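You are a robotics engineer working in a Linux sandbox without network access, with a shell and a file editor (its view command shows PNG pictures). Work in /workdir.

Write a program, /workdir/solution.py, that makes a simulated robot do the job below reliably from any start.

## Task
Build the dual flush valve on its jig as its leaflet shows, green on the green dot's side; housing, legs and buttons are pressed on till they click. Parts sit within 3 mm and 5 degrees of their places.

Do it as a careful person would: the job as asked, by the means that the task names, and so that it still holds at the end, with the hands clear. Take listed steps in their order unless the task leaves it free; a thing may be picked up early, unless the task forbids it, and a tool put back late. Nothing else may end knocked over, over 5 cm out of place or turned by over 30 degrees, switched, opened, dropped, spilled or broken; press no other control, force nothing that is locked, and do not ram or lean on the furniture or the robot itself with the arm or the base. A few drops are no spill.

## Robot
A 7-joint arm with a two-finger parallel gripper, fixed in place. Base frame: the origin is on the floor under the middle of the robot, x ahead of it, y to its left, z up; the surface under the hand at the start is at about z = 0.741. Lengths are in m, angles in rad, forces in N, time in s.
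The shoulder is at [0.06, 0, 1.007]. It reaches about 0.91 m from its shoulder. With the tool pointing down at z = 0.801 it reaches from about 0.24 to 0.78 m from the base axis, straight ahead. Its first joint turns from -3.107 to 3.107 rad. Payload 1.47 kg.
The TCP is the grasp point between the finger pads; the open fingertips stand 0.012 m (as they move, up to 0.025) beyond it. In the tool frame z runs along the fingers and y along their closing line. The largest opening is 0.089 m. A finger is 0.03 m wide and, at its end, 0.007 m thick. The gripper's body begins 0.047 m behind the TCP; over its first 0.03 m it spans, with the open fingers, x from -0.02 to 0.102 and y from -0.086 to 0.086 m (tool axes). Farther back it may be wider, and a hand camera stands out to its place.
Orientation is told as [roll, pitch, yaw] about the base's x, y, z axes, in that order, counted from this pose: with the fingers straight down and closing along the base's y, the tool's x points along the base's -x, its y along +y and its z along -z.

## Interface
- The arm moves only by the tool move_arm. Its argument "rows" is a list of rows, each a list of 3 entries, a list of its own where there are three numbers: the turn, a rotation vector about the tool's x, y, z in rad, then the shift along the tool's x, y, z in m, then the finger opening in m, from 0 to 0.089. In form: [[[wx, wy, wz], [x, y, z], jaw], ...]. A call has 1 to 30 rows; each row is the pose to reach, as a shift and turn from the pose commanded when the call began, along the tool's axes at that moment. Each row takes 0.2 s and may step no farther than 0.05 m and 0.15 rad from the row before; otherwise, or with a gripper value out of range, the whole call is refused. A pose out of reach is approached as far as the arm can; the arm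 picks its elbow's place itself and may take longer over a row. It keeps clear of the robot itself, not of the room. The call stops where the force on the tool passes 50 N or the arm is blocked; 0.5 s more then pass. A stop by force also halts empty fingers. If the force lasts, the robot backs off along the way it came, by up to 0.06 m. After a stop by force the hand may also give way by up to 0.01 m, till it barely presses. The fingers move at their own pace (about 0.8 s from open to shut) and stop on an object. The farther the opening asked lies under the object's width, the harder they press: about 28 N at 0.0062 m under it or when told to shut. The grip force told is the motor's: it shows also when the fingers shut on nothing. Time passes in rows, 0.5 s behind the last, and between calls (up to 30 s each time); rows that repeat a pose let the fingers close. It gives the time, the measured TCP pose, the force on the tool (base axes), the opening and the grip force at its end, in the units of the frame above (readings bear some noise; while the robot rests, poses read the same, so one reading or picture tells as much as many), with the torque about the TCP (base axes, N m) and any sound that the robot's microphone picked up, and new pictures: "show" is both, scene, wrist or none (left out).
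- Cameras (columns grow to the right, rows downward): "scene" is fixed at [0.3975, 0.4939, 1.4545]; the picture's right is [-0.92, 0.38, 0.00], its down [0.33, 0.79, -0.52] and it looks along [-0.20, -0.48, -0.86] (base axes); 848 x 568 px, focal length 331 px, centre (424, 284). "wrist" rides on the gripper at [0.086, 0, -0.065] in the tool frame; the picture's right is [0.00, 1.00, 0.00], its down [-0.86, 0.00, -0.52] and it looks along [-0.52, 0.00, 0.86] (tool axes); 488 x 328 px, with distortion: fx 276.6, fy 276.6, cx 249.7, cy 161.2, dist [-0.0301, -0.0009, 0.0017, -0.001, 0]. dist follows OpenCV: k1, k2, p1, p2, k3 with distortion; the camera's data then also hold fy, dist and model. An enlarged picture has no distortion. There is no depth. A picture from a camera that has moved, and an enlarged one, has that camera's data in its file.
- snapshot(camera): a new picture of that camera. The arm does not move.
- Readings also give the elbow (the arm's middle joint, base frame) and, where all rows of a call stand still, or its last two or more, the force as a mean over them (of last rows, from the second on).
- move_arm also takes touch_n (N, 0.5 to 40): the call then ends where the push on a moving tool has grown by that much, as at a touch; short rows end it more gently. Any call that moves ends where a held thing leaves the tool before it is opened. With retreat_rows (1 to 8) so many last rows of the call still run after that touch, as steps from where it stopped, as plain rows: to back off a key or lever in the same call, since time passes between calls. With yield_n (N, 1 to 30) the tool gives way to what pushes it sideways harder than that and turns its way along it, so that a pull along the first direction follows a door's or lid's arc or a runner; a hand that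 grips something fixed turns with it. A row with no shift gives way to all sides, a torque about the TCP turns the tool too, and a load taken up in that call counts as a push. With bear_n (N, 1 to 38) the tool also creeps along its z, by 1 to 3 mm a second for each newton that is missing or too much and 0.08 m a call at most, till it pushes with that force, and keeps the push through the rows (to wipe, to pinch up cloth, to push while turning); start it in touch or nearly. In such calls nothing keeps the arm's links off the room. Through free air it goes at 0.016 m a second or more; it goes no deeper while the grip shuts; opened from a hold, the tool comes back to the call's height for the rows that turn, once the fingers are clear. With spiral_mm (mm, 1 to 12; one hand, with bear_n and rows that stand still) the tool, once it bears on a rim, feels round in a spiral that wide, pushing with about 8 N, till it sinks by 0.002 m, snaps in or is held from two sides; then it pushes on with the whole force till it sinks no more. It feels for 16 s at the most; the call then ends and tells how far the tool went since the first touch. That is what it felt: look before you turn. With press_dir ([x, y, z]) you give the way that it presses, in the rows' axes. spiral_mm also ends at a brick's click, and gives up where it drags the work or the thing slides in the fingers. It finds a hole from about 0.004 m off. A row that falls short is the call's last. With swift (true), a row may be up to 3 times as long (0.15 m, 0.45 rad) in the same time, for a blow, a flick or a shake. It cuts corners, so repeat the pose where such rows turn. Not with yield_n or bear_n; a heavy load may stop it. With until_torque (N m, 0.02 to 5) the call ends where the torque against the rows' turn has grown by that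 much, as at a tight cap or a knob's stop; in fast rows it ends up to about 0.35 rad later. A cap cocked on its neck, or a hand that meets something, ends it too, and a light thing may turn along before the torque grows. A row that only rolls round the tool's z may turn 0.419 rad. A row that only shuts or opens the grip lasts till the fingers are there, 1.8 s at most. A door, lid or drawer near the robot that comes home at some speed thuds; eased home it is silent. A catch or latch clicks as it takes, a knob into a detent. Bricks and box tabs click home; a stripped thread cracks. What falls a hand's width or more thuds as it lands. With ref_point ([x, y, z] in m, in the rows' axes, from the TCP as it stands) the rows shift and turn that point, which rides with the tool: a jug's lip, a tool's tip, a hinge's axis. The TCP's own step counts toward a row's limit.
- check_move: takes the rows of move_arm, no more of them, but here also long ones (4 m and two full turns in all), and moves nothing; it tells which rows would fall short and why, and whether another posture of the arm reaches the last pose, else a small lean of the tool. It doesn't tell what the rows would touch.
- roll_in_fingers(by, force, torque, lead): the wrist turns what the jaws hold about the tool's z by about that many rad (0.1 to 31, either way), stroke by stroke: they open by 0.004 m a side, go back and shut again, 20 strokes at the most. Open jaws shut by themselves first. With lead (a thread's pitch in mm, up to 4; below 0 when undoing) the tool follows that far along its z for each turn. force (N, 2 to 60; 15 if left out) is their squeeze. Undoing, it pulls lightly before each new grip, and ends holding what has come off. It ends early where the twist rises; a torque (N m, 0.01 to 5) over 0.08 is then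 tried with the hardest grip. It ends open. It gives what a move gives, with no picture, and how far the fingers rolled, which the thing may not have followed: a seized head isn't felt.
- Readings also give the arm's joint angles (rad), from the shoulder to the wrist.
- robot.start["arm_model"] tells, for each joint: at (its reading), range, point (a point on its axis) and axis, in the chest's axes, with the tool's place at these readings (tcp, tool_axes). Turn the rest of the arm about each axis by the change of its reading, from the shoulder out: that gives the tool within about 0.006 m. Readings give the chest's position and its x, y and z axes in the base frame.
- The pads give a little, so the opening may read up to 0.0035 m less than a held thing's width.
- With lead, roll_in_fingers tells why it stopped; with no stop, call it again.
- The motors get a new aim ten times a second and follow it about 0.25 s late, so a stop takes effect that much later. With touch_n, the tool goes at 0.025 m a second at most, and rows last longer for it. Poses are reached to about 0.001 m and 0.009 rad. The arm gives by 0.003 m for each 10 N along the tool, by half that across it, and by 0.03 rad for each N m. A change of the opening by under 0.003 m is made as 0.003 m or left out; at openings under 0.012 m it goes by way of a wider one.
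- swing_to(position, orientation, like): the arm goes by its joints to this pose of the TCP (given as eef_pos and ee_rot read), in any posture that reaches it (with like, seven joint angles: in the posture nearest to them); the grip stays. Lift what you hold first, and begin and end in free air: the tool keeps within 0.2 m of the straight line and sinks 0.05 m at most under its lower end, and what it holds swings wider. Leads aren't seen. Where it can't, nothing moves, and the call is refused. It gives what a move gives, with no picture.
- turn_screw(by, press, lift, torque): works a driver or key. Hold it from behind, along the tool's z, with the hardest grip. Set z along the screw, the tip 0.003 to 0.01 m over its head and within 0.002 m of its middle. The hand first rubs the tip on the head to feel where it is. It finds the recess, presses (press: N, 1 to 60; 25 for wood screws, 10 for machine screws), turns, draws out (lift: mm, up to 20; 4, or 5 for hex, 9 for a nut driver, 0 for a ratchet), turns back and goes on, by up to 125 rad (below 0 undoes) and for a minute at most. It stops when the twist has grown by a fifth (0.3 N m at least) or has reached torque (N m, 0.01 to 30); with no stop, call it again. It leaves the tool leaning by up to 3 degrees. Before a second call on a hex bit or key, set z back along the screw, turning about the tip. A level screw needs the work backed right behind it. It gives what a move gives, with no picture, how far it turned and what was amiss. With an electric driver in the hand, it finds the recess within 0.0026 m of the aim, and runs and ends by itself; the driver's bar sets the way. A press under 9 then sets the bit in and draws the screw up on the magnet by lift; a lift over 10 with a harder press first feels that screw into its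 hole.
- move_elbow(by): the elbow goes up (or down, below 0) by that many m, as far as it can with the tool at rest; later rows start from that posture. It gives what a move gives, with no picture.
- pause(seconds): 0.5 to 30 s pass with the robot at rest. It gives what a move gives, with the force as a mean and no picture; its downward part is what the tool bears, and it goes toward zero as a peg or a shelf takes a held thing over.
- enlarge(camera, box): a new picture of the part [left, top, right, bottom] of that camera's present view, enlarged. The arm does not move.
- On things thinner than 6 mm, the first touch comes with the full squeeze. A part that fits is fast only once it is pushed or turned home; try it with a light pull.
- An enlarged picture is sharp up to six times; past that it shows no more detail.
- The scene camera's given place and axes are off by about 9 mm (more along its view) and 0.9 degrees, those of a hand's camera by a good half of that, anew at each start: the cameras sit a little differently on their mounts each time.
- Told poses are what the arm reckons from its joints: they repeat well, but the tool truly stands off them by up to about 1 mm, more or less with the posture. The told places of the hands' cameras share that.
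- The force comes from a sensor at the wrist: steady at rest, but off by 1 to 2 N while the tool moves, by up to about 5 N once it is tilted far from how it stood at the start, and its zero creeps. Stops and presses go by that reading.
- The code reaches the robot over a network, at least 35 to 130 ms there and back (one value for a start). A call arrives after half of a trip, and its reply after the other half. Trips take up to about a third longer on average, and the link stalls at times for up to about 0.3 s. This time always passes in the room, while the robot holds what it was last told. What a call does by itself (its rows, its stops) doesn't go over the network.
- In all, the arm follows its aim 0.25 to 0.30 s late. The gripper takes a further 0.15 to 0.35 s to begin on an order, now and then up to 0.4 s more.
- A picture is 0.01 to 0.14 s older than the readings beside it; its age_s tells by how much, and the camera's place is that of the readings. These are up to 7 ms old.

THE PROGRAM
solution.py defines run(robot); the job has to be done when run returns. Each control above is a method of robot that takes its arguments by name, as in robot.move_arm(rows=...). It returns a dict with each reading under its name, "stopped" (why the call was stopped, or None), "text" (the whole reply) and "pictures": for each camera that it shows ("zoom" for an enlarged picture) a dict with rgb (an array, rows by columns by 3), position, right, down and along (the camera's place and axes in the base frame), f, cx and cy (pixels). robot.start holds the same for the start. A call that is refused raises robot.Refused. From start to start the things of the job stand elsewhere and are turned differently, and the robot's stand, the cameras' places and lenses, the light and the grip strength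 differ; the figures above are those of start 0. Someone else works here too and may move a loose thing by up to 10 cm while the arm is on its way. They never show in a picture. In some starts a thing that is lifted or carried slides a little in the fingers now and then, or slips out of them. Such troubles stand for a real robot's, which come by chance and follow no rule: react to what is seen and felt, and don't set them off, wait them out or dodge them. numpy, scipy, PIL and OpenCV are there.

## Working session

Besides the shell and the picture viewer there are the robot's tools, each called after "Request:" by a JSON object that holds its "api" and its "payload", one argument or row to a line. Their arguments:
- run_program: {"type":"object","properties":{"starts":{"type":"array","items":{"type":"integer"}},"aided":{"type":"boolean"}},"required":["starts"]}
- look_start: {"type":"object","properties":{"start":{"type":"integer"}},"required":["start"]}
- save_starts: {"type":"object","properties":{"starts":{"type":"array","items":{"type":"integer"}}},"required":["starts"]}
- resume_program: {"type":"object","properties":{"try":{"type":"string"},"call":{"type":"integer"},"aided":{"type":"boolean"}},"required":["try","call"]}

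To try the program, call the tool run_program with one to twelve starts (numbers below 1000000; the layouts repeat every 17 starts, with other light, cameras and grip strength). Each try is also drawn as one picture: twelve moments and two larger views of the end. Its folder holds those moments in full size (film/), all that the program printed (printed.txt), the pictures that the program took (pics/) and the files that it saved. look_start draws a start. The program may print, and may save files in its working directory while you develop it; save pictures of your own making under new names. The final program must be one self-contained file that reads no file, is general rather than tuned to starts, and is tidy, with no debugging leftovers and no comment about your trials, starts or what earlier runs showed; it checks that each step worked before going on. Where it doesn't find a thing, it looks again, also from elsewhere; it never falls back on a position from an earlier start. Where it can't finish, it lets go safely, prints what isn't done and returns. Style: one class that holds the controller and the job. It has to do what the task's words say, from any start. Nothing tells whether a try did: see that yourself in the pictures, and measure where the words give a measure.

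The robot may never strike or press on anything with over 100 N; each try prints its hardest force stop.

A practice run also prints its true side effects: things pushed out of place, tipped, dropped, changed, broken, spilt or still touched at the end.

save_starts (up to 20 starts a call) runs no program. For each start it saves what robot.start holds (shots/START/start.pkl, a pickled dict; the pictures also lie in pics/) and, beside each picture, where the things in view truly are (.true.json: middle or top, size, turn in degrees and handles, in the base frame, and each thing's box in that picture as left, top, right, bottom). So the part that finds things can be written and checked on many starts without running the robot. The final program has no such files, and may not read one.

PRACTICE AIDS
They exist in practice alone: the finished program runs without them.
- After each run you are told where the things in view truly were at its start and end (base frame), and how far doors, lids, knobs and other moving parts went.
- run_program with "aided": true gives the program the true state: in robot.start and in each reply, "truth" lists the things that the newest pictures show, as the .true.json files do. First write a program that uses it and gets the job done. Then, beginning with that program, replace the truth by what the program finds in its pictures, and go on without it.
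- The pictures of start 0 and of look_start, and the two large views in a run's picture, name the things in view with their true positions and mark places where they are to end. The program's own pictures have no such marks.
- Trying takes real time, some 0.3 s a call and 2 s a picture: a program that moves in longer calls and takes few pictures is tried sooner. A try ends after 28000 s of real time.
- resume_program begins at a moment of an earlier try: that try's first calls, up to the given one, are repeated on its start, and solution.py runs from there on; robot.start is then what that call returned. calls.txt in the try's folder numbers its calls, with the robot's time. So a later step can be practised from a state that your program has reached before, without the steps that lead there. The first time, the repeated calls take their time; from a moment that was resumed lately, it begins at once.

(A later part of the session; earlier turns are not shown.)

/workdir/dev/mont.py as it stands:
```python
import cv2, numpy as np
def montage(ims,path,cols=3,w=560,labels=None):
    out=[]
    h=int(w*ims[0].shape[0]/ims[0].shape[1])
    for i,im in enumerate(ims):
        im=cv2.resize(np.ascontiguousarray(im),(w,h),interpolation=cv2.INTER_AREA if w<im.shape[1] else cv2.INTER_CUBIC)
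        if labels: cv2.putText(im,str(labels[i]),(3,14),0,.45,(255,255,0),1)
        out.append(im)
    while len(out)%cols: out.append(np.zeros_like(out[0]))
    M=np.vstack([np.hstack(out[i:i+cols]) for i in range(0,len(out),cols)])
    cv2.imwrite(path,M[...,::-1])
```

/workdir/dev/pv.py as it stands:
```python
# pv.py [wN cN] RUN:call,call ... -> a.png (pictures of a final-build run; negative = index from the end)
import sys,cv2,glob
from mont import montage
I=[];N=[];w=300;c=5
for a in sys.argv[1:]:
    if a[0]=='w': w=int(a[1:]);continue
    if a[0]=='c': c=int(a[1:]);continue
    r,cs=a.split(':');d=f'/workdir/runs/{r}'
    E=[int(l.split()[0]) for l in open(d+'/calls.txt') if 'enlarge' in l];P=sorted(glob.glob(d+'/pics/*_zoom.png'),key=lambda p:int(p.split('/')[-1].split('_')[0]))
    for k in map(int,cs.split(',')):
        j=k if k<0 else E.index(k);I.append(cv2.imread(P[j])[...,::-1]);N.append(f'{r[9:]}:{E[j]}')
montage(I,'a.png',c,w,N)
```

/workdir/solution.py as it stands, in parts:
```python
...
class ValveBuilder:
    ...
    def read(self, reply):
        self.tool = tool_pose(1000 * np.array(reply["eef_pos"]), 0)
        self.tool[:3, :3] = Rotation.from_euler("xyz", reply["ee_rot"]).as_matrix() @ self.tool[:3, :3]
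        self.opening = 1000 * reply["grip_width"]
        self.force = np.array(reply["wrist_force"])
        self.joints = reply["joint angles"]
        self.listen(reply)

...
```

Request:
{"api": "run_program", "payload": {
  "starts": [124,125,126,127,128,129,130,131,132,133,134,135]
}}

```text
start 124: the program ran to its end; ended at 628 s after 349 calls; force stops 0; side effects: none; picture: runs/024_start124/film.png
truly, at the start (base frame, m): seal ring middle [0.309, 0.291, 0.744], turned -146.0 degrees; plunger tube middle [0.259, 0.506, 0.782], turned -123.0 degrees; yellow float middle [0.261, 0.421, 0.755], turned -149.0 degrees; ring weight middle [0.362, 0.481, 0.746], turned -152.0 degrees; black bridge middle [0.374, 0.205, 0.748], turned 65.0 degrees; green push rod middle [0.67, 0.261, 0.781], turned -54.0 degrees; blue push rod middle [0.697, 0.224, 0.781], turned -54.0 degrees; button bezel middle [0.524, 0.137, 0.746], turned -70.0 degrees; valve housing middle [0.315, 0.571, 0.772], turned 88.0 degrees; bridge leg middle [0.616, 0.336, 0.808], turned -54.0 degrees; bridge leg middle [0.643, 0.299, 0.808], turned -54.0 degrees; large flush button middle [0.449, 0.071, 0.752], turned -33.0 degrees; small flush button middle [0.661, 0.151, 0.752], turned 33.0 degrees; brown spares box right front ear middle [0.046, 0.622, 0.741], turned to -0.0 degrees (shut 90.0, open 0.0); valve base middle [0.44, 0.384, 0.78], turned -48.0 degrees
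truly, at the end (base frame, m): black bridge middle [0.441, 0.384, 0.893], turned -48.0 degrees; button bezel middle [0.439, 0.385, 0.907], turned -48.0 degrees; valve housing middle [0.44, 0.384, 0.812], turned 61.0 degrees; bridge leg middle [0.411, 0.416, 0.843], turned -48.0 degrees; bridge leg middle [0.469, 0.352, 0.843], turned -33.0 degrees; large flush button middle [0.428, 0.397, 0.92], turned 7.0 degrees; small flush button middle [0.453, 0.371, 0.92], turned 58.0 degrees; valve base middle [0.44, 0.384, 0.78], turned -48.0 degrees; bench vice screw bar middle [0.713, 0.416, 0.906], turned to 0.0 degrees (shut 0.0, open 200.0); leaflet middle [0.51, 0.627, 0.872], turned -48.0 degrees; bench vice jaw middle [0.768, 0.466, 0.93], slid to 0.0 (shut 0.0, open 0.08); drilled block middle [0.657, 0.28, 0.751], turned -54.0 degrees
truly, parts that move: brown spares box right front ear turns from 90 (shut) to 0 (open) degrees: -0 at the start, -0 to -0 on the way, -0 at the end; brown spares box right side turns from 90 (shut) to 0 (open) degrees: -0 at the start, -0 to -0 on the way, -0 at the end; bench vice screw bar turns from 0 (shut) to 200 (open) degrees: 0 at the start, 0 to 0 on the way, 0 at the end; bench vice jaw slides from 0 (shut) to 80 (open) mm: 0 at the start, 0 to 0 on the way, 0 at the end
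the bridge is no longer where it was
the bezel or a button stood off its place
The valve is built.

start 125: the program ran to its end; ended at 614 s after 329 calls; force stops 0; side effects: none; picture: runs/024_start125/film.png
truly, at the start (base frame, m): seal ring middle [0.578, 0.254, 0.743], turned -9.0 degrees; plunger tube middle [0.564, 0.325, 0.781], turned 88.0 degrees; yellow float middle [0.467, 0.443, 0.754], turned 140.0 degrees; ring weight middle [0.326, 0.385, 0.745], turned -165.0 degrees; black bridge middle [0.454, -0.071, 0.747], turned -151.0 degrees; green push rod middle [0.622, -0.119, 0.78], turned -106.0 degrees; blue push rod middle [0.609, -0.164, 0.78], turned -106.0 degrees; button bezel middle [0.362, 0.148, 0.745], turned -143.0 degrees; valve housing middle [0.333, 0.305, 0.771], turned -53.0 degrees; bridge leg middle [0.646, -0.031, 0.807], turned -106.0 degrees; bridge leg middle [0.634, -0.075, 0.807], turned -106.0 degrees; large flush button middle [0.349, 0.027, 0.751], turned -9.0 degrees; small flush button middle [0.405, -0.212, 0.751], turned 37.0 degrees; valve base middle [0.537, 0.096, 0.779], turned -86.0 degrees; drilled block middle [0.628, -0.097, 0.75], turned -106.0 degrees; bench vice screw bar middle [0.77, -0.05, 0.905], turned to 0.0 degrees (shut 0.0, open 200.0)
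truly, at the end (base frame, m): plunger tube middle [0.537, 0.096, 0.829], turned 55.0 degrees; black bridge middle [0.538, 0.097, 0.892], turned -86.0 degrees; button bezel middle [0.538, 0.098, 0.906], turned -86.0 degrees; valve housing middle [0.537, 0.096, 0.811], turned -101.0 degrees; bridge leg middle [0.535, 0.139, 0.842], turned 79.0 degrees; bridge leg middle [0.54, 0.053, 0.842], turned -101.0 degrees; large flush button middle [0.536, 0.114, 0.919], turned 168.0 degrees; small flush button middle [0.54, 0.08, 0.919], turned -100.0 degrees; valve base middle [0.537, 0.096, 0.779], turned -86.0 degrees; bench vice screw bar middle [0.77, -0.05, 0.905], turned to 0.0 degrees (shut 0.0, open 200.0); leaflet middle [0.744, 0.228, 0.871], turned -87.0 degrees; bench vice jaw middle [0.844, -0.045, 0.929], slid to 0.0 (shut 0.0, open 0.08); drilled block middle [0.628, -0.097, 0.75], turned -105.0 degrees
truly, parts that move: bench vice screw bar turns from 0 (shut) to 200 (open) degrees: 0 at the start, 0 to 0 on the way, 0 at the end; bench vice jaw slides from 0 (shut) to 80 (open) mm: 0 at the start, 0 to 0 on the way, 0 at the end; brown spares box right back ear turns from 90 (shut) to 0 (open) degrees: 0 at the start, 0 to 0 on the way, 0 at the end; brown spares box right side turns from 90 (shut) to 0 (open) degrees: -0 at the start, -0 to -0 on the way, -0 at the end; brown spares box right front ear turns from 90 (shut) to 0 (open) degrees: -0 at the start, -0 to -0 on the way, -0 at the end; brown spares box inner wall turns from 90 (shut) to 0 (open) degrees: 0 at the start, 0 to 0 on the way, 0 at the end
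The valve is built.

start 126: the program ran to its end; ended at 807 s after 447 calls; force stops 0; side effects: none; picture: runs/024_start126/film.png
truly, at the start (base frame, m): seal ring middle [0.419, 0.292, 0.734], turned 8.0 degrees; plunger tube middle [0.258, 0.678, 0.773], turned 4.0 degrees; yellow float middle [0.313, 0.57, 0.745], turned 121.0 degrees; ring weight middle [0.435, 0.573, 0.736], turned -38.0 degrees; black bridge middle [0.544, 0.294, 0.738], turned -129.0 degrees; green push rod middle [0.697, 0.318, 0.772], turned -30.0 degrees; blue push rod middle [0.737, 0.295, 0.772], turned -30.0 degrees; button bezel middle [0.593, 0.19, 0.737], turned -27.0 degrees; valve housing middle [0.346, 0.474, 0.763], turned -31.0 degrees; bridge leg middle [0.617, 0.364, 0.798], turned -30.0 degrees; bridge leg middle [0.657, 0.341, 0.798], turned -30.0 degrees; large flush button middle [0.68, 0.125, 0.742], turned -73.0 degrees; small flush button middle [0.645, 0.241, 0.742], turned 88.0 degrees; valve insert middle [0.797, 0.048, 0.753], turned -45.0 degrees; valve insert middle [0.836, 0.009, 0.753], turned -45.0 degrees; flow meter middle [0.837, 0.088, 0.772], turned -45.0 degrees
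truly, at the end (base frame, m): black bridge middle [0.508, 0.432, 0.883], turned -45.0 degrees; button bezel middle [0.507, 0.433, 0.898], turned -46.0 degrees; valve housing middle [0.507, 0.432, 0.803], turned -51.0 degrees; bridge leg middle [0.477, 0.463, 0.833], turned 165.0 degrees; bridge leg middle [0.537, 0.401, 0.833], turned -14.0 degrees; large flush button middle [0.495, 0.445, 0.91], turned -43.0 degrees; small flush button middle [0.52, 0.419, 0.91], turned -77.0 degrees; valve base middle [0.507, 0.432, 0.77], turned -45.0 degrees; bench vice screw bar middle [0.778, 0.475, 0.896], turned to 0.0 degrees (shut 0.0, open 200.0); leaflet middle [0.541, 0.693, 0.863], turned -47.0 degrees; drilled block middle [0.677, 0.329, 0.742], turned -30.0 degrees; bench vice jaw middle [0.831, 0.527, 0.92], slid to 0.0 (shut 0.0, open 0.08)
truly, parts that move: bench vice screw bar turns from 0 (shut) to 200 (open) degrees: 0 at the start, 0 to 0 on the way, 0 at the end; bench vice jaw slides from 0 (shut) to 80 (open) mm: 0 at the start, 0 to 0 on the way, 0 at the end; brown spares box right side turns from 90 (shut) to 0 (open) degrees: -0 at the start, -0 to -0 on the way, -0 at the end; brown spares box right back ear turns from 90 (shut) to 0 (open) degrees: 0 at the start, 0 to 0 on the way, 0 at the end; brown spares box right front ear turns from 90 (shut) to 0 (open) degrees: -0 at the start, -0 to -0 on the way, -0 at the end
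the bezel slipped out of the fingers
the bezel slipped out of the fingers
the bezel slipped out of the fingers
The valve is built.

start 127: the program ran to its end; ended at 574 s after 326 calls; force stops 0; side effects: none; picture: runs/024_start127/film.png
truly, at the start (base frame, m): seal ring middle [0.302, 0.451, 0.735], turned -57.0 degrees; plunger tube middle [0.292, 0.634, 0.774], turned -99.0 degrees; yellow float middle [0.226, 0.416, 0.746], turned -59.0 degrees; ring weight middle [0.231, 0.514, 0.737], turned -164.0 degrees; black bridge middle [0.52, 0.238, 0.739], turned -152.0 degrees; green push rod middle [0.58, 0.4, 0.772], turned -55.0 degrees; blue push rod middle [0.606, 0.362, 0.772], turned -55.0 degrees; button bezel middle [0.409, 0.332, 0.737], turned -131.0 degrees; valve housing middle [0.166, 0.561, 0.763], turned 164.0 degrees; bridge leg middle [0.527, 0.476, 0.799], turned -55.0 degrees; bridge leg middle [0.553, 0.438, 0.799], turned -55.0 degrees; large flush button middle [0.421, 0.252, 0.743], turned 72.0 degrees; small flush button middle [0.73, 0.429, 0.743], turned 94.0 degrees; drilled block middle [0.566, 0.419, 0.742], turned -55.0 degrees; valve base middle [0.397, 0.537, 0.771], turned -43.0 degrees; bench vice screw bar middle [0.666, 0.59, 0.897], turned to 0.0 degrees (shut 0.0, open 200.0)
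truly, at the end (base frame, m): plunger tube middle [0.397, 0.537, 0.822], turned -124.0 degrees; black bridge middle [0.398, 0.537, 0.884], turned -43.0 degrees; button bezel middle [0.396, 0.537, 0.899], turned -44.0 degrees; valve housing middle [0.397, 0.537, 0.804], turned 135.0 degrees; bridge leg middle [0.366, 0.566, 0.834], turned 122.0 degrees; bridge leg middle [0.428, 0.507, 0.834], turned -43.0 degrees; large flush button middle [0.384, 0.55, 0.911], turned 84.0 degrees; small flush button middle [0.41, 0.525, 0.911], turned -13.0 degrees; valve base middle [0.397, 0.537, 0.771], turned -43.0 degrees; bench vice screw bar middle [0.666, 0.59, 0.897], turned to 0.0 degrees (shut 0.0, open 200.0); leaflet middle [0.403, 0.804, 0.864], turned -40.0 degrees; drilled block middle [0.566, 0.419, 0.742], turned -55.0 degrees; bench vice jaw middle [0.717, 0.645, 0.921], slid to 0.0 (shut 0.0, open 0.08)
truly, parts that move: bench vice screw bar turns from 0 (shut) to 200 (open) degrees: 0 at the start, 0 to 0 on the way, 0 at the end; bench vice jaw slides from 0 (shut) to 80 (open) mm: 0 at the start, 0 to 0 on the way, 0 at the end
the bezel or a button stood off its place
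The valve is built.

start 128: the program ran to its end; ended at 640 s after 348 calls; force stops 0; side effects: none; picture: runs/024_start128/film.png
truly, at the start (base frame, m): seal ring middle [0.185, 0.276, 0.739], turned -71.0 degrees; plunger tube middle [0.139, 0.548, 0.777], turned 148.0 degrees; yellow float middle [0.21, 0.608, 0.75], turned -1.0 degrees; ring weight middle [0.34, 0.215, 0.741], turned -165.0 degrees; black bridge middle [0.487, 0.268, 0.743], turned -131.0 degrees; green push rod middle [0.584, 0.135, 0.776], turned -52.0 degrees; blue push rod middle [0.612, 0.099, 0.776], turned -52.0 degrees; button bezel middle [0.295, 0.291, 0.741], turned -148.0 degrees; valve housing middle [0.072, 0.404, 0.767], turned -96.0 degrees; bridge leg middle [0.528, 0.208, 0.803], turned -52.0 degrees; bridge leg middle [0.556, 0.172, 0.803], turned -52.0 degrees; large flush button middle [0.65, 0.204, 0.747], turned 59.0 degrees; small flush button middle [0.614, 0.323, 0.747], turned -117.0 degrees; valve base middle [0.417, 0.359, 0.775], turned -45.0 degrees; leaflet middle [0.438, 0.607, 0.868], turned -47.0 degrees; bench vice screw bar middle [0.688, 0.404, 0.901], turned to 0.0 degrees (shut 0.0, open 200.0)
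truly, at the end (base frame, m): black bridge middle [0.417, 0.359, 0.888], turned -45.0 degrees; button bezel middle [0.417, 0.36, 0.902], turned -45.0 degrees; valve housing middle [0.417, 0.359, 0.807], turned -136.0 degrees; bridge leg middle [0.387, 0.389, 0.838], turned -30.0 degrees; bridge leg middle [0.448, 0.328, 0.838], turned -30.0 degrees; large flush button middle [0.405, 0.372, 0.915], turned -92.0 degrees; small flush button middle [0.43, 0.347, 0.915], turned -91.0 degrees; valve base middle [0.417, 0.359, 0.775], turned -45.0 degrees; bench vice screw bar middle [0.688, 0.404, 0.901], turned to 0.0 degrees (shut 0.0, open 200.0); leaflet middle [0.438, 0.607, 0.868], turned -47.0 degrees; bench vice jaw middle [0.74, 0.457, 0.925], slid to 0.0 (shut 0.0, open 0.08); drilled block middle [0.57, 0.154, 0.746], turned -52.0 degrees
truly, parts that move: bench vice screw bar turns from 0 (shut) to 200 (open) degrees: 0 at the start, 0 to 0 on the way, 0 at the end; bench vice jaw slides from 0 (shut) to 80 (open) mm: 0 at the start, 0 to 0 on the way, 0 at the end; brown spares box right front ear turns from 90 (shut) to 0 (open) degrees: -0 at the start, -0 to -0 on the way, -0 at the end; brown spares box right side turns from 90 (shut) to 0 (open) degrees: -0 at the start, -0 to -0 on the way, -0 at the end; brown spares box right back ear turns from 90 (shut) to 0 (open) degrees: 0 at the start, 0 to 0 on the way, 0 at the end; brown spares box right lid wing turns from 90 (shut) to 0 (open) degrees: 0 at the start, 0 to 0 on the way, 0 at the end; brown spares box inner wall turns from 90 (shut) to 0 (open) degrees: 0 at the start, 0 to 0 on the way, 0 at the end
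the blue button is no longer where it was
The valve is built.

start 129: the program ran to its end; ended at 585 s after 330 calls; force stops 0; side effects: none; picture: runs/024_start129/film.png
truly, at the start (base frame, m): seal ring middle [0.45, 0.293, 0.751], turned -172.0 degrees; plunger tube middle [0.237, 0.488, 0.789], turned 115.0 degrees; yellow float middle [0.207, 0.374, 0.762], turned 141.0 degrees; ring weight middle [0.203, 0.549, 0.753], turned -6.0 degrees; black bridge middle [0.314, 0.261, 0.755], turned -53.0 degrees; green push rod middle [0.584, 0.29, 0.788], turned -87.0 degrees; blue push rod middle [0.587, 0.244, 0.788], turned -87.0 degrees; button bezel middle [0.36, 0.128, 0.753], turned -61.0 degrees; valve housing middle [0.066, 0.546, 0.779], turned 110.0 degrees; bridge leg middle [0.579, 0.381, 0.815], turned -87.0 degrees; bridge leg middle [0.582, 0.336, 0.815], turned -87.0 degrees; large flush button middle [0.454, 0.121, 0.759], turned 8.0 degrees; small flush button middle [0.416, 0.198, 0.759], turned -34.0 degrees; valve insert middle [0.609, -0.015, 0.77], turned -50.0 degrees; flow meter middle [0.652, 0.021, 0.788], turned -50.0 degrees; valve insert middle [0.644, -0.057, 0.77], turned -50.0 degrees
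truly, at the end (base frame, m): black bridge middle [0.351, 0.393, 0.9], turned -50.0 degrees; button bezel middle [0.351, 0.393, 0.914], turned -50.0 degrees; valve housing middle [0.352, 0.392, 0.819], turned 56.0 degrees; bridge leg middle [0.324, 0.425, 0.85], turned 160.0 degrees; bridge leg middle [0.379, 0.359, 0.85], turned 100.0 degrees; large flush button middle [0.34, 0.407, 0.927], turned -149.0 degrees; small flush button middle [0.363, 0.379, 0.927], turned -26.0 degrees; valve base middle [0.352, 0.392, 0.787], turned -50.0 degrees; bench vice screw bar middle [0.625, 0.412, 0.913], turned to 0.0 degrees (shut 0.0, open 200.0); leaflet middle [0.386, 0.645, 0.879], turned -50.0 degrees; bench vice jaw middle [0.683, 0.46, 0.937], slid to 0.0 (shut 0.0, open 0.08); drilled block middle [0.583, 0.313, 0.758], turned -87.0 degrees
truly, parts that move: bench vice screw bar turns from 0 (shut) to 200 (open) degrees: 0 at the start, 0 to 0 on the way, 0 at the end; bench vice jaw slides from 0 (shut) to 80 (open) mm: 0 at the start, 0 to 0 on the way, 0 at the end; brown spares box right side turns from 90 (shut) to 0 (open) degrees: -0 at the start, -0 to -0 on the way, -0 at the end; brown spares box right front ear turns from 90 (shut) to 0 (open) degrees: -0 at the start, -0 to -0 on the way, -0 at the end; brown spares box right back ear turns from 90 (shut) to 0 (open) degrees: 0 at the start, 0 to 0 on the way, 0 at the end
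the housing did not click
The valve is built.

start 130: the program ran to its end; ended at 596 s after 327 calls; force stops 0; side effects: none; picture: runs/024_start130/film.png
truly, at the start (base frame, m): seal ring middle [0.342, 0.58, 0.751], turned 173.0 degrees; plunger tube middle [0.24, 0.497, 0.79], turned 132.0 degrees; yellow float middle [0.139, 0.512, 0.762], turned -35.0 degrees; ring weight middle [0.262, 0.405, 0.753], turned 140.0 degrees; black bridge middle [0.58, 0.087, 0.755], turned 159.0 degrees; green push rod middle [0.58, 0.285, 0.789], turned -73.0 degrees; blue push rod middle [0.593, 0.241, 0.789], turned -73.0 degrees; button bezel middle [0.373, 0.304, 0.754], turned 120.0 degrees; valve housing middle [0.195, 0.681, 0.78], turned 171.0 degrees; bridge leg middle [0.553, 0.373, 0.815], turned -73.0 degrees; bridge leg middle [0.566, 0.329, 0.815], turned -73.0 degrees; large flush button middle [0.47, 0.286, 0.759], turned -82.0 degrees; small flush button middle [0.767, 0.375, 0.759], turned 52.0 degrees; valve base middle [0.439, 0.449, 0.787], turned -50.0 degrees; brown spares box right front ear middle [0.055, 0.703, 0.749], turned to -0.0 degrees (shut 90.0, open 0.0)
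truly, at the end (base frame, m): black bridge middle [0.44, 0.449, 0.9], turned -50.0 degrees; button bezel middle [0.44, 0.45, 0.915], turned -50.0 degrees; valve housing middle [0.439, 0.449, 0.82], turned 125.0 degrees; bridge leg middle [0.411, 0.482, 0.85], turned 115.0 degrees; bridge leg middle [0.467, 0.416, 0.85], turned -65.0 degrees; large flush button middle [0.429, 0.463, 0.927], turned 107.0 degrees; small flush button middle [0.452, 0.435, 0.927], turned -30.0 degrees; valve base middle [0.439, 0.449, 0.787], turned -50.0 degrees; bench vice screw bar middle [0.713, 0.469, 0.913], turned to 0.0 degrees (shut 0.0, open 200.0); leaflet middle [0.511, 0.679, 0.88], turned -52.0 degrees; drilled block middle [0.573, 0.307, 0.759], turned -73.0 degrees; bench vice jaw middle [0.77, 0.517, 0.937], slid to 0.0 (shut 0.0, open 0.08)
truly, parts that move: brown spares box right front ear turns from 90 (shut) to 0 (open) degrees: -0 at the start, -0 to -0 on the way, -0 at the end; bench vice screw bar turns from 0 (shut) to 200 (open) degrees: 0 at the start, 0 to 0 on the way, 0 at the end; bench vice jaw slides from 0 (shut) to 80 (open) mm: 0 at the start, 0 to 0 on the way, 0 at the end; brown spares box right side turns from 90 (shut) to 0 (open) degrees: -0 at the start, -0 to -0 on the way, -0 at the end; brown spares box right back ear turns from 90 (shut) to 0 (open) degrees: 0 at the start, 0 to 0 on the way, 0 at the end; brown spares box inner wall turns from 90 (shut) to 0 (open) degrees: 0 at the start, 0 to 0 on the way, 0 at the end
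The valve is built.

start 131: the program ran to its end; ended at 796 s after 381 calls; force stops 0; side effects: none; picture: runs/024_start131/film.png
truly, at the start (base frame, m): seal ring middle [0.273, 0.529, 0.741], turned 65.0 degrees; plunger tube middle [0.282, 0.27, 0.78], turned -61.0 degrees; yellow float middle [0.183, 0.528, 0.752], turned 74.0 degrees; ring weight middle [0.199, 0.342, 0.743], turned 110.0 degrees; black bridge middle [0.776, 0.286, 0.745], turned -4.0 degrees; green push rod middle [0.552, 0.259, 0.779], turned -73.0 degrees; blue push rod middle [0.565, 0.215, 0.779], turned -73.0 degrees; button bezel middle [0.331, 0.198, 0.744], turned 41.0 degrees; valve housing middle [0.119, 0.425, 0.77], turned -163.0 degrees; bridge leg middle [0.526, 0.347, 0.805], turned -73.0 degrees; bridge leg middle [0.539, 0.303, 0.805], turned -73.0 degrees; large flush button middle [0.653, 0.4, 0.75], turned -26.0 degrees; small flush button middle [0.214, 0.411, 0.75], turned -110.0 degrees; leaflet middle [0.391, 0.635, 0.87], turned -40.0 degrees; valve base middle [0.373, 0.382, 0.777], turned -41.0 degrees; bench vice screw bar middle [0.64, 0.445, 0.904], turned to 0.0 degrees (shut 0.0, open 200.0)
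truly, at the end (base frame, m): plunger tube middle [0.373, 0.383, 0.828], turned -62.0 degrees; black bridge middle [0.374, 0.383, 0.891], turned -41.0 degrees; green push rod middle [0.36, 0.395, 0.879], turned 127.0 degrees; blue push rod middle [0.388, 0.372, 0.879], turned 139.0 degrees; button bezel middle [0.374, 0.384, 0.905], turned -41.0 degrees; valve housing middle [0.373, 0.383, 0.81], turned 161.0 degrees; bridge leg middle [0.341, 0.411, 0.841], turned 128.0 degrees; bridge leg middle [0.406, 0.355, 0.841], turned -56.0 degrees; large flush button middle [0.36, 0.395, 0.918], turned -163.0 degrees; small flush button middle [0.388, 0.371, 0.918], turned -127.0 degrees; valve base middle [0.373, 0.383, 0.777], turned -41.0 degrees; bench vice screw bar middle [0.64, 0.445, 0.904], turned to 0.0 degrees (shut 0.0, open 200.0); leaflet middle [0.391, 0.635, 0.87], turned -40.0 degrees; drilled block middle [0.546, 0.281, 0.749], turned -73.0 degrees; bench vice jaw middle [0.689, 0.502, 0.927], slid to 0.0 (shut 0.0, open 0.08)
truly, parts that move: bench vice screw bar turns from 0 (shut) to 200 (open) degrees: 0 at the start, 0 to 0 on the way, 0 at the end; bench vice jaw slides from 0 (shut) to 80 (open) mm: 0 at the start, 0 to 0 on the way, 0 at the end; brown spares box right back ear turns from 90 (shut) to 0 (open) degrees: 0 at the start, 0 to 0 on the way, 0 at the end; brown spares box right side turns from 90 (shut) to 0 (open) degrees: -0 at the start, -0 to -0 on the way, -0 at the end; brown spares box right front ear turns from 90 (shut) to 0 (open) degrees: -0 at the start, -0 to -0 on the way, -0 at the end
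The valve is built.

start 132: the program ran to its end; ended at 634 s after 352 calls; force stops 0; side effects: none; picture: runs/024_start132/film.png
truly, at the start (base frame, m): seal ring middle [0.155, 0.642, 0.751], turned 176.0 degrees; plunger tube middle [0.342, 0.646, 0.79], turned -12.0 degrees; yellow float middle [0.297, 0.385, 0.762], turned -78.0 degrees; ring weight middle [0.147, 0.489, 0.753], turned -86.0 degrees; black bridge middle [0.675, 0.481, 0.755], turned -22.0 degrees; green push rod middle [0.679, 0.369, 0.789], turned -41.0 degrees; blue push rod middle [0.714, 0.339, 0.789], turned -41.0 degrees; button bezel middle [0.585, 0.255, 0.754], turned -156.0 degrees; valve housing middle [0.258, 0.515, 0.78], turned -28.0 degrees; bridge leg middle [0.61, 0.43, 0.815], turned -41.0 degrees; bridge leg middle [0.644, 0.399, 0.815], turned -41.0 degrees; large flush button middle [0.455, 0.325, 0.76], turned 20.0 degrees; small flush button middle [0.327, 0.446, 0.76], turned 160.0 degrees; brown spares box right front ear middle [0.01, 0.667, 0.749], turned to -0.0 degrees (shut 90.0, open 0.0); brown spares box inner wall middle [-0.098, 0.691, 0.749], turned to 0.0 degrees (shut 90.0, open 0.0); brown spares box wall top middle [-0.082, 0.711, 0.749], turned to -0.0 degrees (shut 90.0, open 0.0)
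truly, at the end (base frame, m): black bridge middle [0.436, 0.494, 0.901], turned -39.0 degrees; button bezel middle [0.436, 0.493, 0.915], turned -39.0 degrees; valve housing middle [0.436, 0.493, 0.82], turned -54.0 degrees; bridge leg middle [0.47, 0.466, 0.851], turned -54.0 degrees; large flush button middle [0.422, 0.505, 0.928], turned -146.0 degrees; small flush button middle [0.451, 0.482, 0.928], turned -73.0 degrees; valve base middle [0.436, 0.493, 0.787], turned -39.0 degrees; leaflet middle [0.446, 0.753, 0.88], turned -39.0 degrees; drilled block middle [0.662, 0.384, 0.759], turned -41.0 degrees
truly, parts that move: brown spares box right front ear turns from 90 (shut) to 0 (open) degrees: -0 at the start, -0 to -0 on the way, -0 at the end; brown spares box inner wall turns from 90 (shut) to 0 (open) degrees: 0 at the start, 0 to 0 on the way, 0 at the end; brown spares box wall top turns from 90 (shut) to 0 (open) degrees: -0 at the start, -0 to -0 on the way, -0 at the end; bench vice screw bar turns from 0 (shut) to 200 (open) degrees: 0 at the start, 0 to 0 on the way, 0 at the end; bench vice jaw slides from 0 (shut) to 80 (open) mm: 0 at the start, 0 to 0 on the way, 0 at the end; brown spares box right side turns from 90 (shut) to 0 (open) degrees: -0 at the start, -0 to -0 on the way, -0 at the end; brown spares box right back ear turns from 90 (shut) to 0 (open) degrees: 0 at the start, 0 to 0 on the way, 0 at the end
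the fingers did not get a proper hold of the bridge
the bezel or a button stood off its place
The valve is built.

start 133: the program ran to its end; ended at 552 s after 311 calls; force stops 0; side effects: none; picture: runs/024_start133/film.png
truly, at the start (base frame, m): seal ring middle [0.339, 0.282, 0.752], turned -93.0 degrees; plunger tube middle [0.176, 0.5, 0.791], turned 106.0 degrees; yellow float middle [0.249, 0.367, 0.763], turned 95.0 degrees; ring weight middle [0.216, 0.439, 0.754], turned -59.0 degrees; black bridge middle [0.612, 0.095, 0.756], turned 121.0 degrees; green push rod middle [0.563, 0.285, 0.79], turned -46.0 degrees; blue push rod middle [0.596, 0.252, 0.79], turned -46.0 degrees; button bezel middle [0.622, 0.387, 0.755], turned -54.0 degrees; valve housing middle [0.093, 0.57, 0.781], turned 119.0 degrees; bridge leg middle [0.499, 0.351, 0.816], turned -46.0 degrees; bridge leg middle [0.531, 0.318, 0.816], turned -46.0 degrees; large flush button middle [0.368, 0.222, 0.76], turned 77.0 degrees; small flush button middle [0.451, 0.152, 0.76], turned 110.0 degrees; drilled block middle [0.547, 0.302, 0.76], turned -46.0 degrees
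truly, at the end (base frame, m): plunger tube middle [0.405, 0.416, 0.839], turned 67.0 degrees; black bridge middle [0.405, 0.416, 0.901], turned -45.0 degrees; button bezel middle [0.405, 0.417, 0.916], turned -45.0 degrees; valve housing middle [0.405, 0.415, 0.821], turned 76.0 degrees; bridge leg middle [0.375, 0.445, 0.851], turned -45.0 degrees; bridge leg middle [0.436, 0.385, 0.851], turned 151.0 degrees; large flush button middle [0.393, 0.429, 0.928], turned -96.0 degrees; small flush button middle [0.419, 0.403, 0.928], turned -42.0 degrees; valve base middle [0.405, 0.415, 0.788], turned -45.0 degrees; bench vice screw bar middle [0.676, 0.461, 0.914], turned to 0.0 degrees (shut 0.0, open 200.0); leaflet middle [0.454, 0.635, 0.881], turned -48.0 degrees; drilled block middle [0.547, 0.302, 0.76], turned -46.0 degrees; bench vice jaw middle [0.729, 0.514, 0.938], slid to 0.0 (shut 0.0, open 0.08)
truly, parts that move: bench vice screw bar turns from 0 (shut) to 200 (open) degrees: 0 at the start, 0 to 0 on the way, 0 at the end; bench vice jaw slides from 0 (shut) to 80 (open) mm: 0 at the start, 0 to 0 on the way, 0 at the end; brown spares box right front ear turns from 90 (shut) to 0 (open) degrees: -0 at the start, -0 to -0 on the way, -0 at the end; brown spares box right side turns from 90 (shut) to 0 (open) degrees: -0 at the start, -0 to -0 on the way, -0 at the end; brown spares box right back ear turns from 90 (shut) to 0 (open) degrees: 0 at the start, 0 to 0 on the way, 0 at the end
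The valve is built.

start 134: the program ran to its end; ended at 757 s after 401 calls; force stops 0; side effects: none; picture: runs/024_start134/film.png
truly, at the start (base frame, m): seal ring middle [0.233, 0.664, 0.74], turned -41.0 degrees; plunger tube middle [0.248, 0.582, 0.779], turned 143.0 degrees; yellow float middle [0.148, 0.626, 0.751], turned 159.0 degrees; ring weight middle [0.115, 0.397, 0.742], turned 40.0 degrees; black bridge middle [0.254, 0.354, 0.744], turned 155.0 degrees; green push rod middle [0.516, 0.199, 0.778], turned -62.0 degrees; blue push rod middle [0.538, 0.158, 0.778], turned -62.0 degrees; button bezel middle [0.463, 0.126, 0.743], turned -47.0 degrees; valve housing middle [0.172, 0.516, 0.769], turned 59.0 degrees; bridge leg middle [0.473, 0.28, 0.804], turned -62.0 degrees; bridge leg middle [0.494, 0.239, 0.804], turned -62.0 degrees; large flush button middle [0.539, 0.369, 0.748], turned -21.0 degrees; small flush button middle [0.364, 0.196, 0.748], turned 19.0 degrees; valve base middle [0.38, 0.443, 0.776], turned -44.0 degrees; drilled block middle [0.505, 0.219, 0.748], turned -62.0 degrees; leaflet middle [0.415, 0.701, 0.869], turned -44.0 degrees
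truly, at the end (base frame, m): plunger tube middle [0.38, 0.443, 0.827], turned 114.0 degrees; black bridge middle [0.38, 0.444, 0.889], turned -44.0 degrees; button bezel middle [0.379, 0.445, 0.904], turned -44.0 degrees; valve housing middle [0.38, 0.443, 0.809], turned 29.0 degrees; bridge leg middle [0.349, 0.473, 0.839], turned -44.0 degrees; bridge leg middle [0.41, 0.413, 0.839], turned -43.0 degrees; large flush button middle [0.367, 0.457, 0.916], turned -7.0 degrees; small flush button middle [0.393, 0.432, 0.916], turned -142.0 degrees; valve base middle [0.38, 0.443, 0.776], turned -44.0 degrees; leaflet middle [0.415, 0.701, 0.869], turned -44.0 degrees; drilled block middle [0.505, 0.219, 0.748], turned -62.0 degrees
truly, parts that move: bench vice screw bar turns from 0 (shut) to 200 (open) degrees: 0 at the start, 0 to 0 on the way, 0 at the end; bench vice jaw slides from 0 (shut) to 80 (open) mm: 0 at the start, 0 to 0 on the way, 0 at the end; brown spares box right back ear turns from 90 (shut) to 0 (open) degrees: 0 at the start, 0 to 0 on the way, 0 at the end; brown spares box right side turns from 90 (shut) to 0 (open) degrees: -0 at the start, -0 to -0 on the way, -0 at the end; brown spares box right front ear turns from 90 (shut) to 0 (open) degrees: -0 at the start, -0 to -0 on the way, -0 at the end
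the plunger slipped out of the fingers
the bridge slipped out of the fingers
The valve is built.

start 135: the program ran to its end; ended at 778 s after 421 calls; force stops 0; side effects: none; picture: runs/024_start135/film.png
truly, at the start (base frame, m): seal ring middle [0.35, 0.185, 0.744], turned -52.0 degrees; plunger tube middle [0.051, 0.472, 0.783], turned -79.0 degrees; yellow float middle [0.306, 0.516, 0.755], turned 55.0 degrees; ring weight middle [0.296, 0.409, 0.746], turned -43.0 degrees; black bridge middle [0.697, 0.122, 0.748], turned 148.0 degrees; green push rod middle [0.635, 0.303, 0.782], turned -75.0 degrees; blue push rod middle [0.647, 0.259, 0.782], turned -75.0 degrees; button bezel middle [0.433, 0.141, 0.747], turned -156.0 degrees; valve housing middle [0.246, 0.314, 0.773], turned -23.0 degrees; bridge leg middle [0.611, 0.392, 0.808], turned -75.0 degrees; bridge leg middle [0.623, 0.347, 0.808], turned -75.0 degrees; large flush button middle [0.578, 0.084, 0.752], turned 74.0 degrees; small flush button middle [0.277, 0.2, 0.752], turned -55.0 degrees; valve base middle [0.402, 0.352, 0.78], turned -48.0 degrees; bench vice screw bar middle [0.675, 0.38, 0.906], turned to 0.0 degrees (shut 0.0, open 200.0); drilled block middle [0.629, 0.325, 0.752], turned -75.0 degrees
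truly, at the end (base frame, m): plunger tube middle [0.403, 0.352, 0.831], turned -123.0 degrees; black bridge middle [0.403, 0.352, 0.893], turned -49.0 degrees; button bezel middle [0.402, 0.353, 0.908], turned -49.0 degrees; valve housing middle [0.402, 0.352, 0.813], turned -36.0 degrees; bridge leg middle [0.374, 0.384, 0.843], turned 27.0 degrees; bridge leg middle [0.431, 0.32, 0.843], turned -18.0 degrees; large flush button middle [0.391, 0.365, 0.92], turned -112.0 degrees; small flush button middle [0.415, 0.338, 0.92], turned 126.0 degrees; valve base middle [0.402, 0.352, 0.78], turned -48.0 degrees; bench vice screw bar middle [0.675, 0.38, 0.906], turned to 0.0 degrees (shut 0.0, open 200.0); leaflet middle [0.448, 0.598, 0.873], turned -44.0 degrees; bench vice jaw middle [0.731, 0.43, 0.93], slid to 0.0 (shut 0.0, open 0.08); drilled block middle [0.629, 0.325, 0.752], turned -75.0 degrees
truly, parts that move: bench vice screw bar turns from 0 (shut) to 200 (open) degrees: 0 at the start, 0 to 0 on the way, 0 at the end; bench vice jaw slides from 0 (shut) to 80 (open) mm: 0 at the start, 0 to 0 on the way, 0 at the end; brown spares box right front ear turns from 90 (shut) to 0 (open) degrees: -0 at the start, -0 to -0 on the way, -0 at the end; brown spares box right side turns from 90 (shut) to 0 (open) degrees: -0 at the start, -0 to -0 on the way, -0 at the end; brown spares box inner wall turns from 90 (shut) to 0 (open) degrees: 0 at the start, 0 to 0 on the way, 0 at the end; brown spares box right back ear turns from 90 (shut) to 0 (open) degrees: 0 at the start, 0 to 0 on the way, 0 at the end
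the float is no longer where it was
the bridge slipped out of the fingers
the green button slipped out of the fingers
the bezel or a button stood off its place
The valve is built.
```

```bash
cd /workdir/dev; python3 - <<'E'
import numpy as np
# start: yaw, base, bridge, bezel, green, blue  (true end middles, mm)
D={124:(-48,(440,384,780),(441,384,893),(439,385,907),(428,397,920),(453,371,920)),
125:(-86,(537,96,779),(538,97,892),(538,98,906),(536,114,919),(540,80,919)),
126:(-45,(507,432,770),(508,432,883),(507,433,898),(495,445,910),(520,419,910)),
127:(-43,(397,537,771),(398,537,884),(396,537,899),(384,550,911),(410,525,911)),
128:(-45,(417,359,775),(417,359,888),(417,360,902),(405,372,915),(430,347,915)),
129:(-50,(352,392,787),(351,393,900),(351,393,914),(340,407,927),(363,379,927)),
130:(-50,(439,449,787),(440,449,900),(440,450,915),(429,463,927),(452,435,927)),
131:(-41,(373,383,777),(374,383,891),(374,384,905),(360,395,918),(388,371,918)),
132:(-39,(436,493,787),(436,494,901),(436,493,915),(422,505,928),(451,482,928)),
133:(-45,(405,415,788),(405,416,901),(405,417,916),(393,429,928),(419,403,928)),
134:(-44,(380,443,776),(380,444,889),(379,445,904),(367,457,916),(393,432,916)),
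135:(-48,(402,352,780),(403,352,893),(402,353,908),(391,365,920),(415,338,920))}
for s,(y,b,*P) in D.items():
    u=np.array([np.cos(np.radians(y)),np.sin(np.radians(y)),0])
    print(s,[round(float(np.linalg.norm(np.subtract(p,b)-x*u-(0,0,z))),1) for p,x,z in zip(P,(0,0,-18,18),(113,127.5,140,140))])
E
python3 pv.py w300 c4 $(for s in $(seq 124 135); do echo 024_start$s:-3; done)
```

```text
124 [1.0, 1.5, 0.4, 1.0]
125 [1.4, 2.3, 0.3, 2.6]
126 [1.0, 1.1, 0.8, 0.4]
127 [1.0, 1.1, 0.7, 0.3]
128 [0.0, 1.1, 0.8, 0.8]
129 [1.4, 1.5, 1.3, 1.0]
130 [1.0, 1.5, 1.6, 1.4]
131 [1.4, 1.5, 1.2, 1.7]
132 [1.4, 0.5, 1.2, 1.5]
133 [1.0, 2.1, 1.5, 1.5]
134 [1.0, 2.3, 1.5, 1.5]
135 [1.0, 1.1, 1.1, 1.1]
```

View /workdir/dev/a.png

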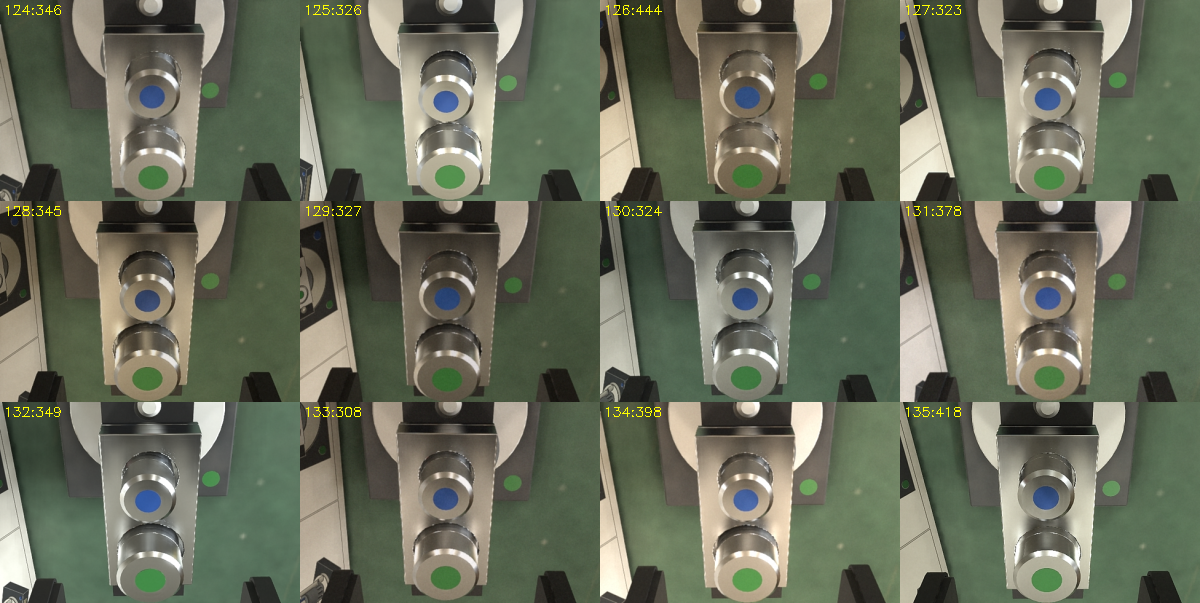

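View /workdir/runs/024_start134/film.png

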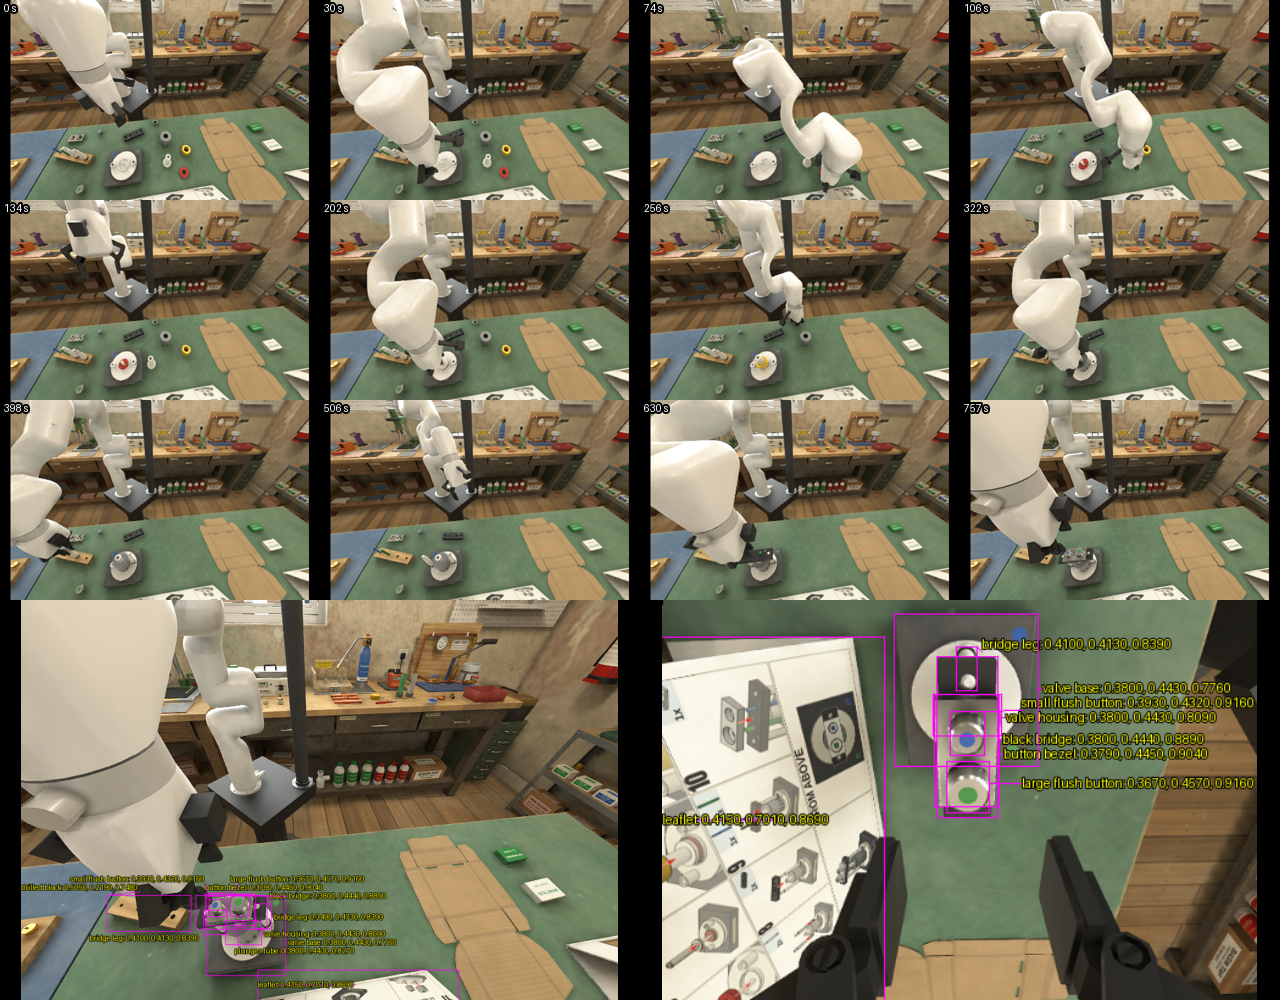

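```bash
cd /workdir && cmp solution.py dev/solution_024.py && python3 - <<'E'
import ast,re,collections
s=open('solution.py').read();t=ast.parse(s)
words=collections.Counter(re.findall(r'\w+',s))
print('unused defs',[n.name for n in ast.walk(t) if isinstance(n,(ast.FunctionDef,ast.ClassDef)) and words[n.name]<2])
print('unused imports',[a.asname or a.name for n in ast.walk(t) if isinstance(n,(ast.Import,ast.ImportFrom)) for a in n.names if words[a.asname or a.name]<2])
for f in ast.walk(t):
    if isinstance(f,ast.FunctionDef):
        N=[n for n in ast.walk(f) if isinstance(n,ast.Name)]
        u={n.id for n in N if isinstance(n.ctx,ast.Store)}-{n.id for n in N if isinstance(n.ctx,ast.Load)}-{'_'}
        if u: print(f.name,u)
print('classes',[n.name for n in t.body if isinstance(n,ast.ClassDef)])
E
grep -n "open(\|truth\|pickle\|imwrite\|sleep\|print(\|# " solution.py
```

```text
unused defs ['run']
unused imports []
classes ['Setback', 'ValveBuilder']
17:# ---------------------------------------------------------------- geometry
95:# ---------------------------------------------------------------- shapes
189:# Bounds of log(red / green) and log(blue / green) in a white-balanced picture.
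326:# ---------------------------------------------------------------- vision
817:# ---------------------------------------------------------------- the job
868:    # ------------------------------------------------------------ moving
943:    # ------------------------------------------------------------ planning
1244:    # ------------------------------------------------------------ looking
1449:    # ------------------------------------------------------------ handling
1588:            print(setback)
1705:                print(setback)
1743:            print(setback)
1744:        print("Not done: " + ", ".join(self.to_do) if self.to_do else "The valve is built.")
```

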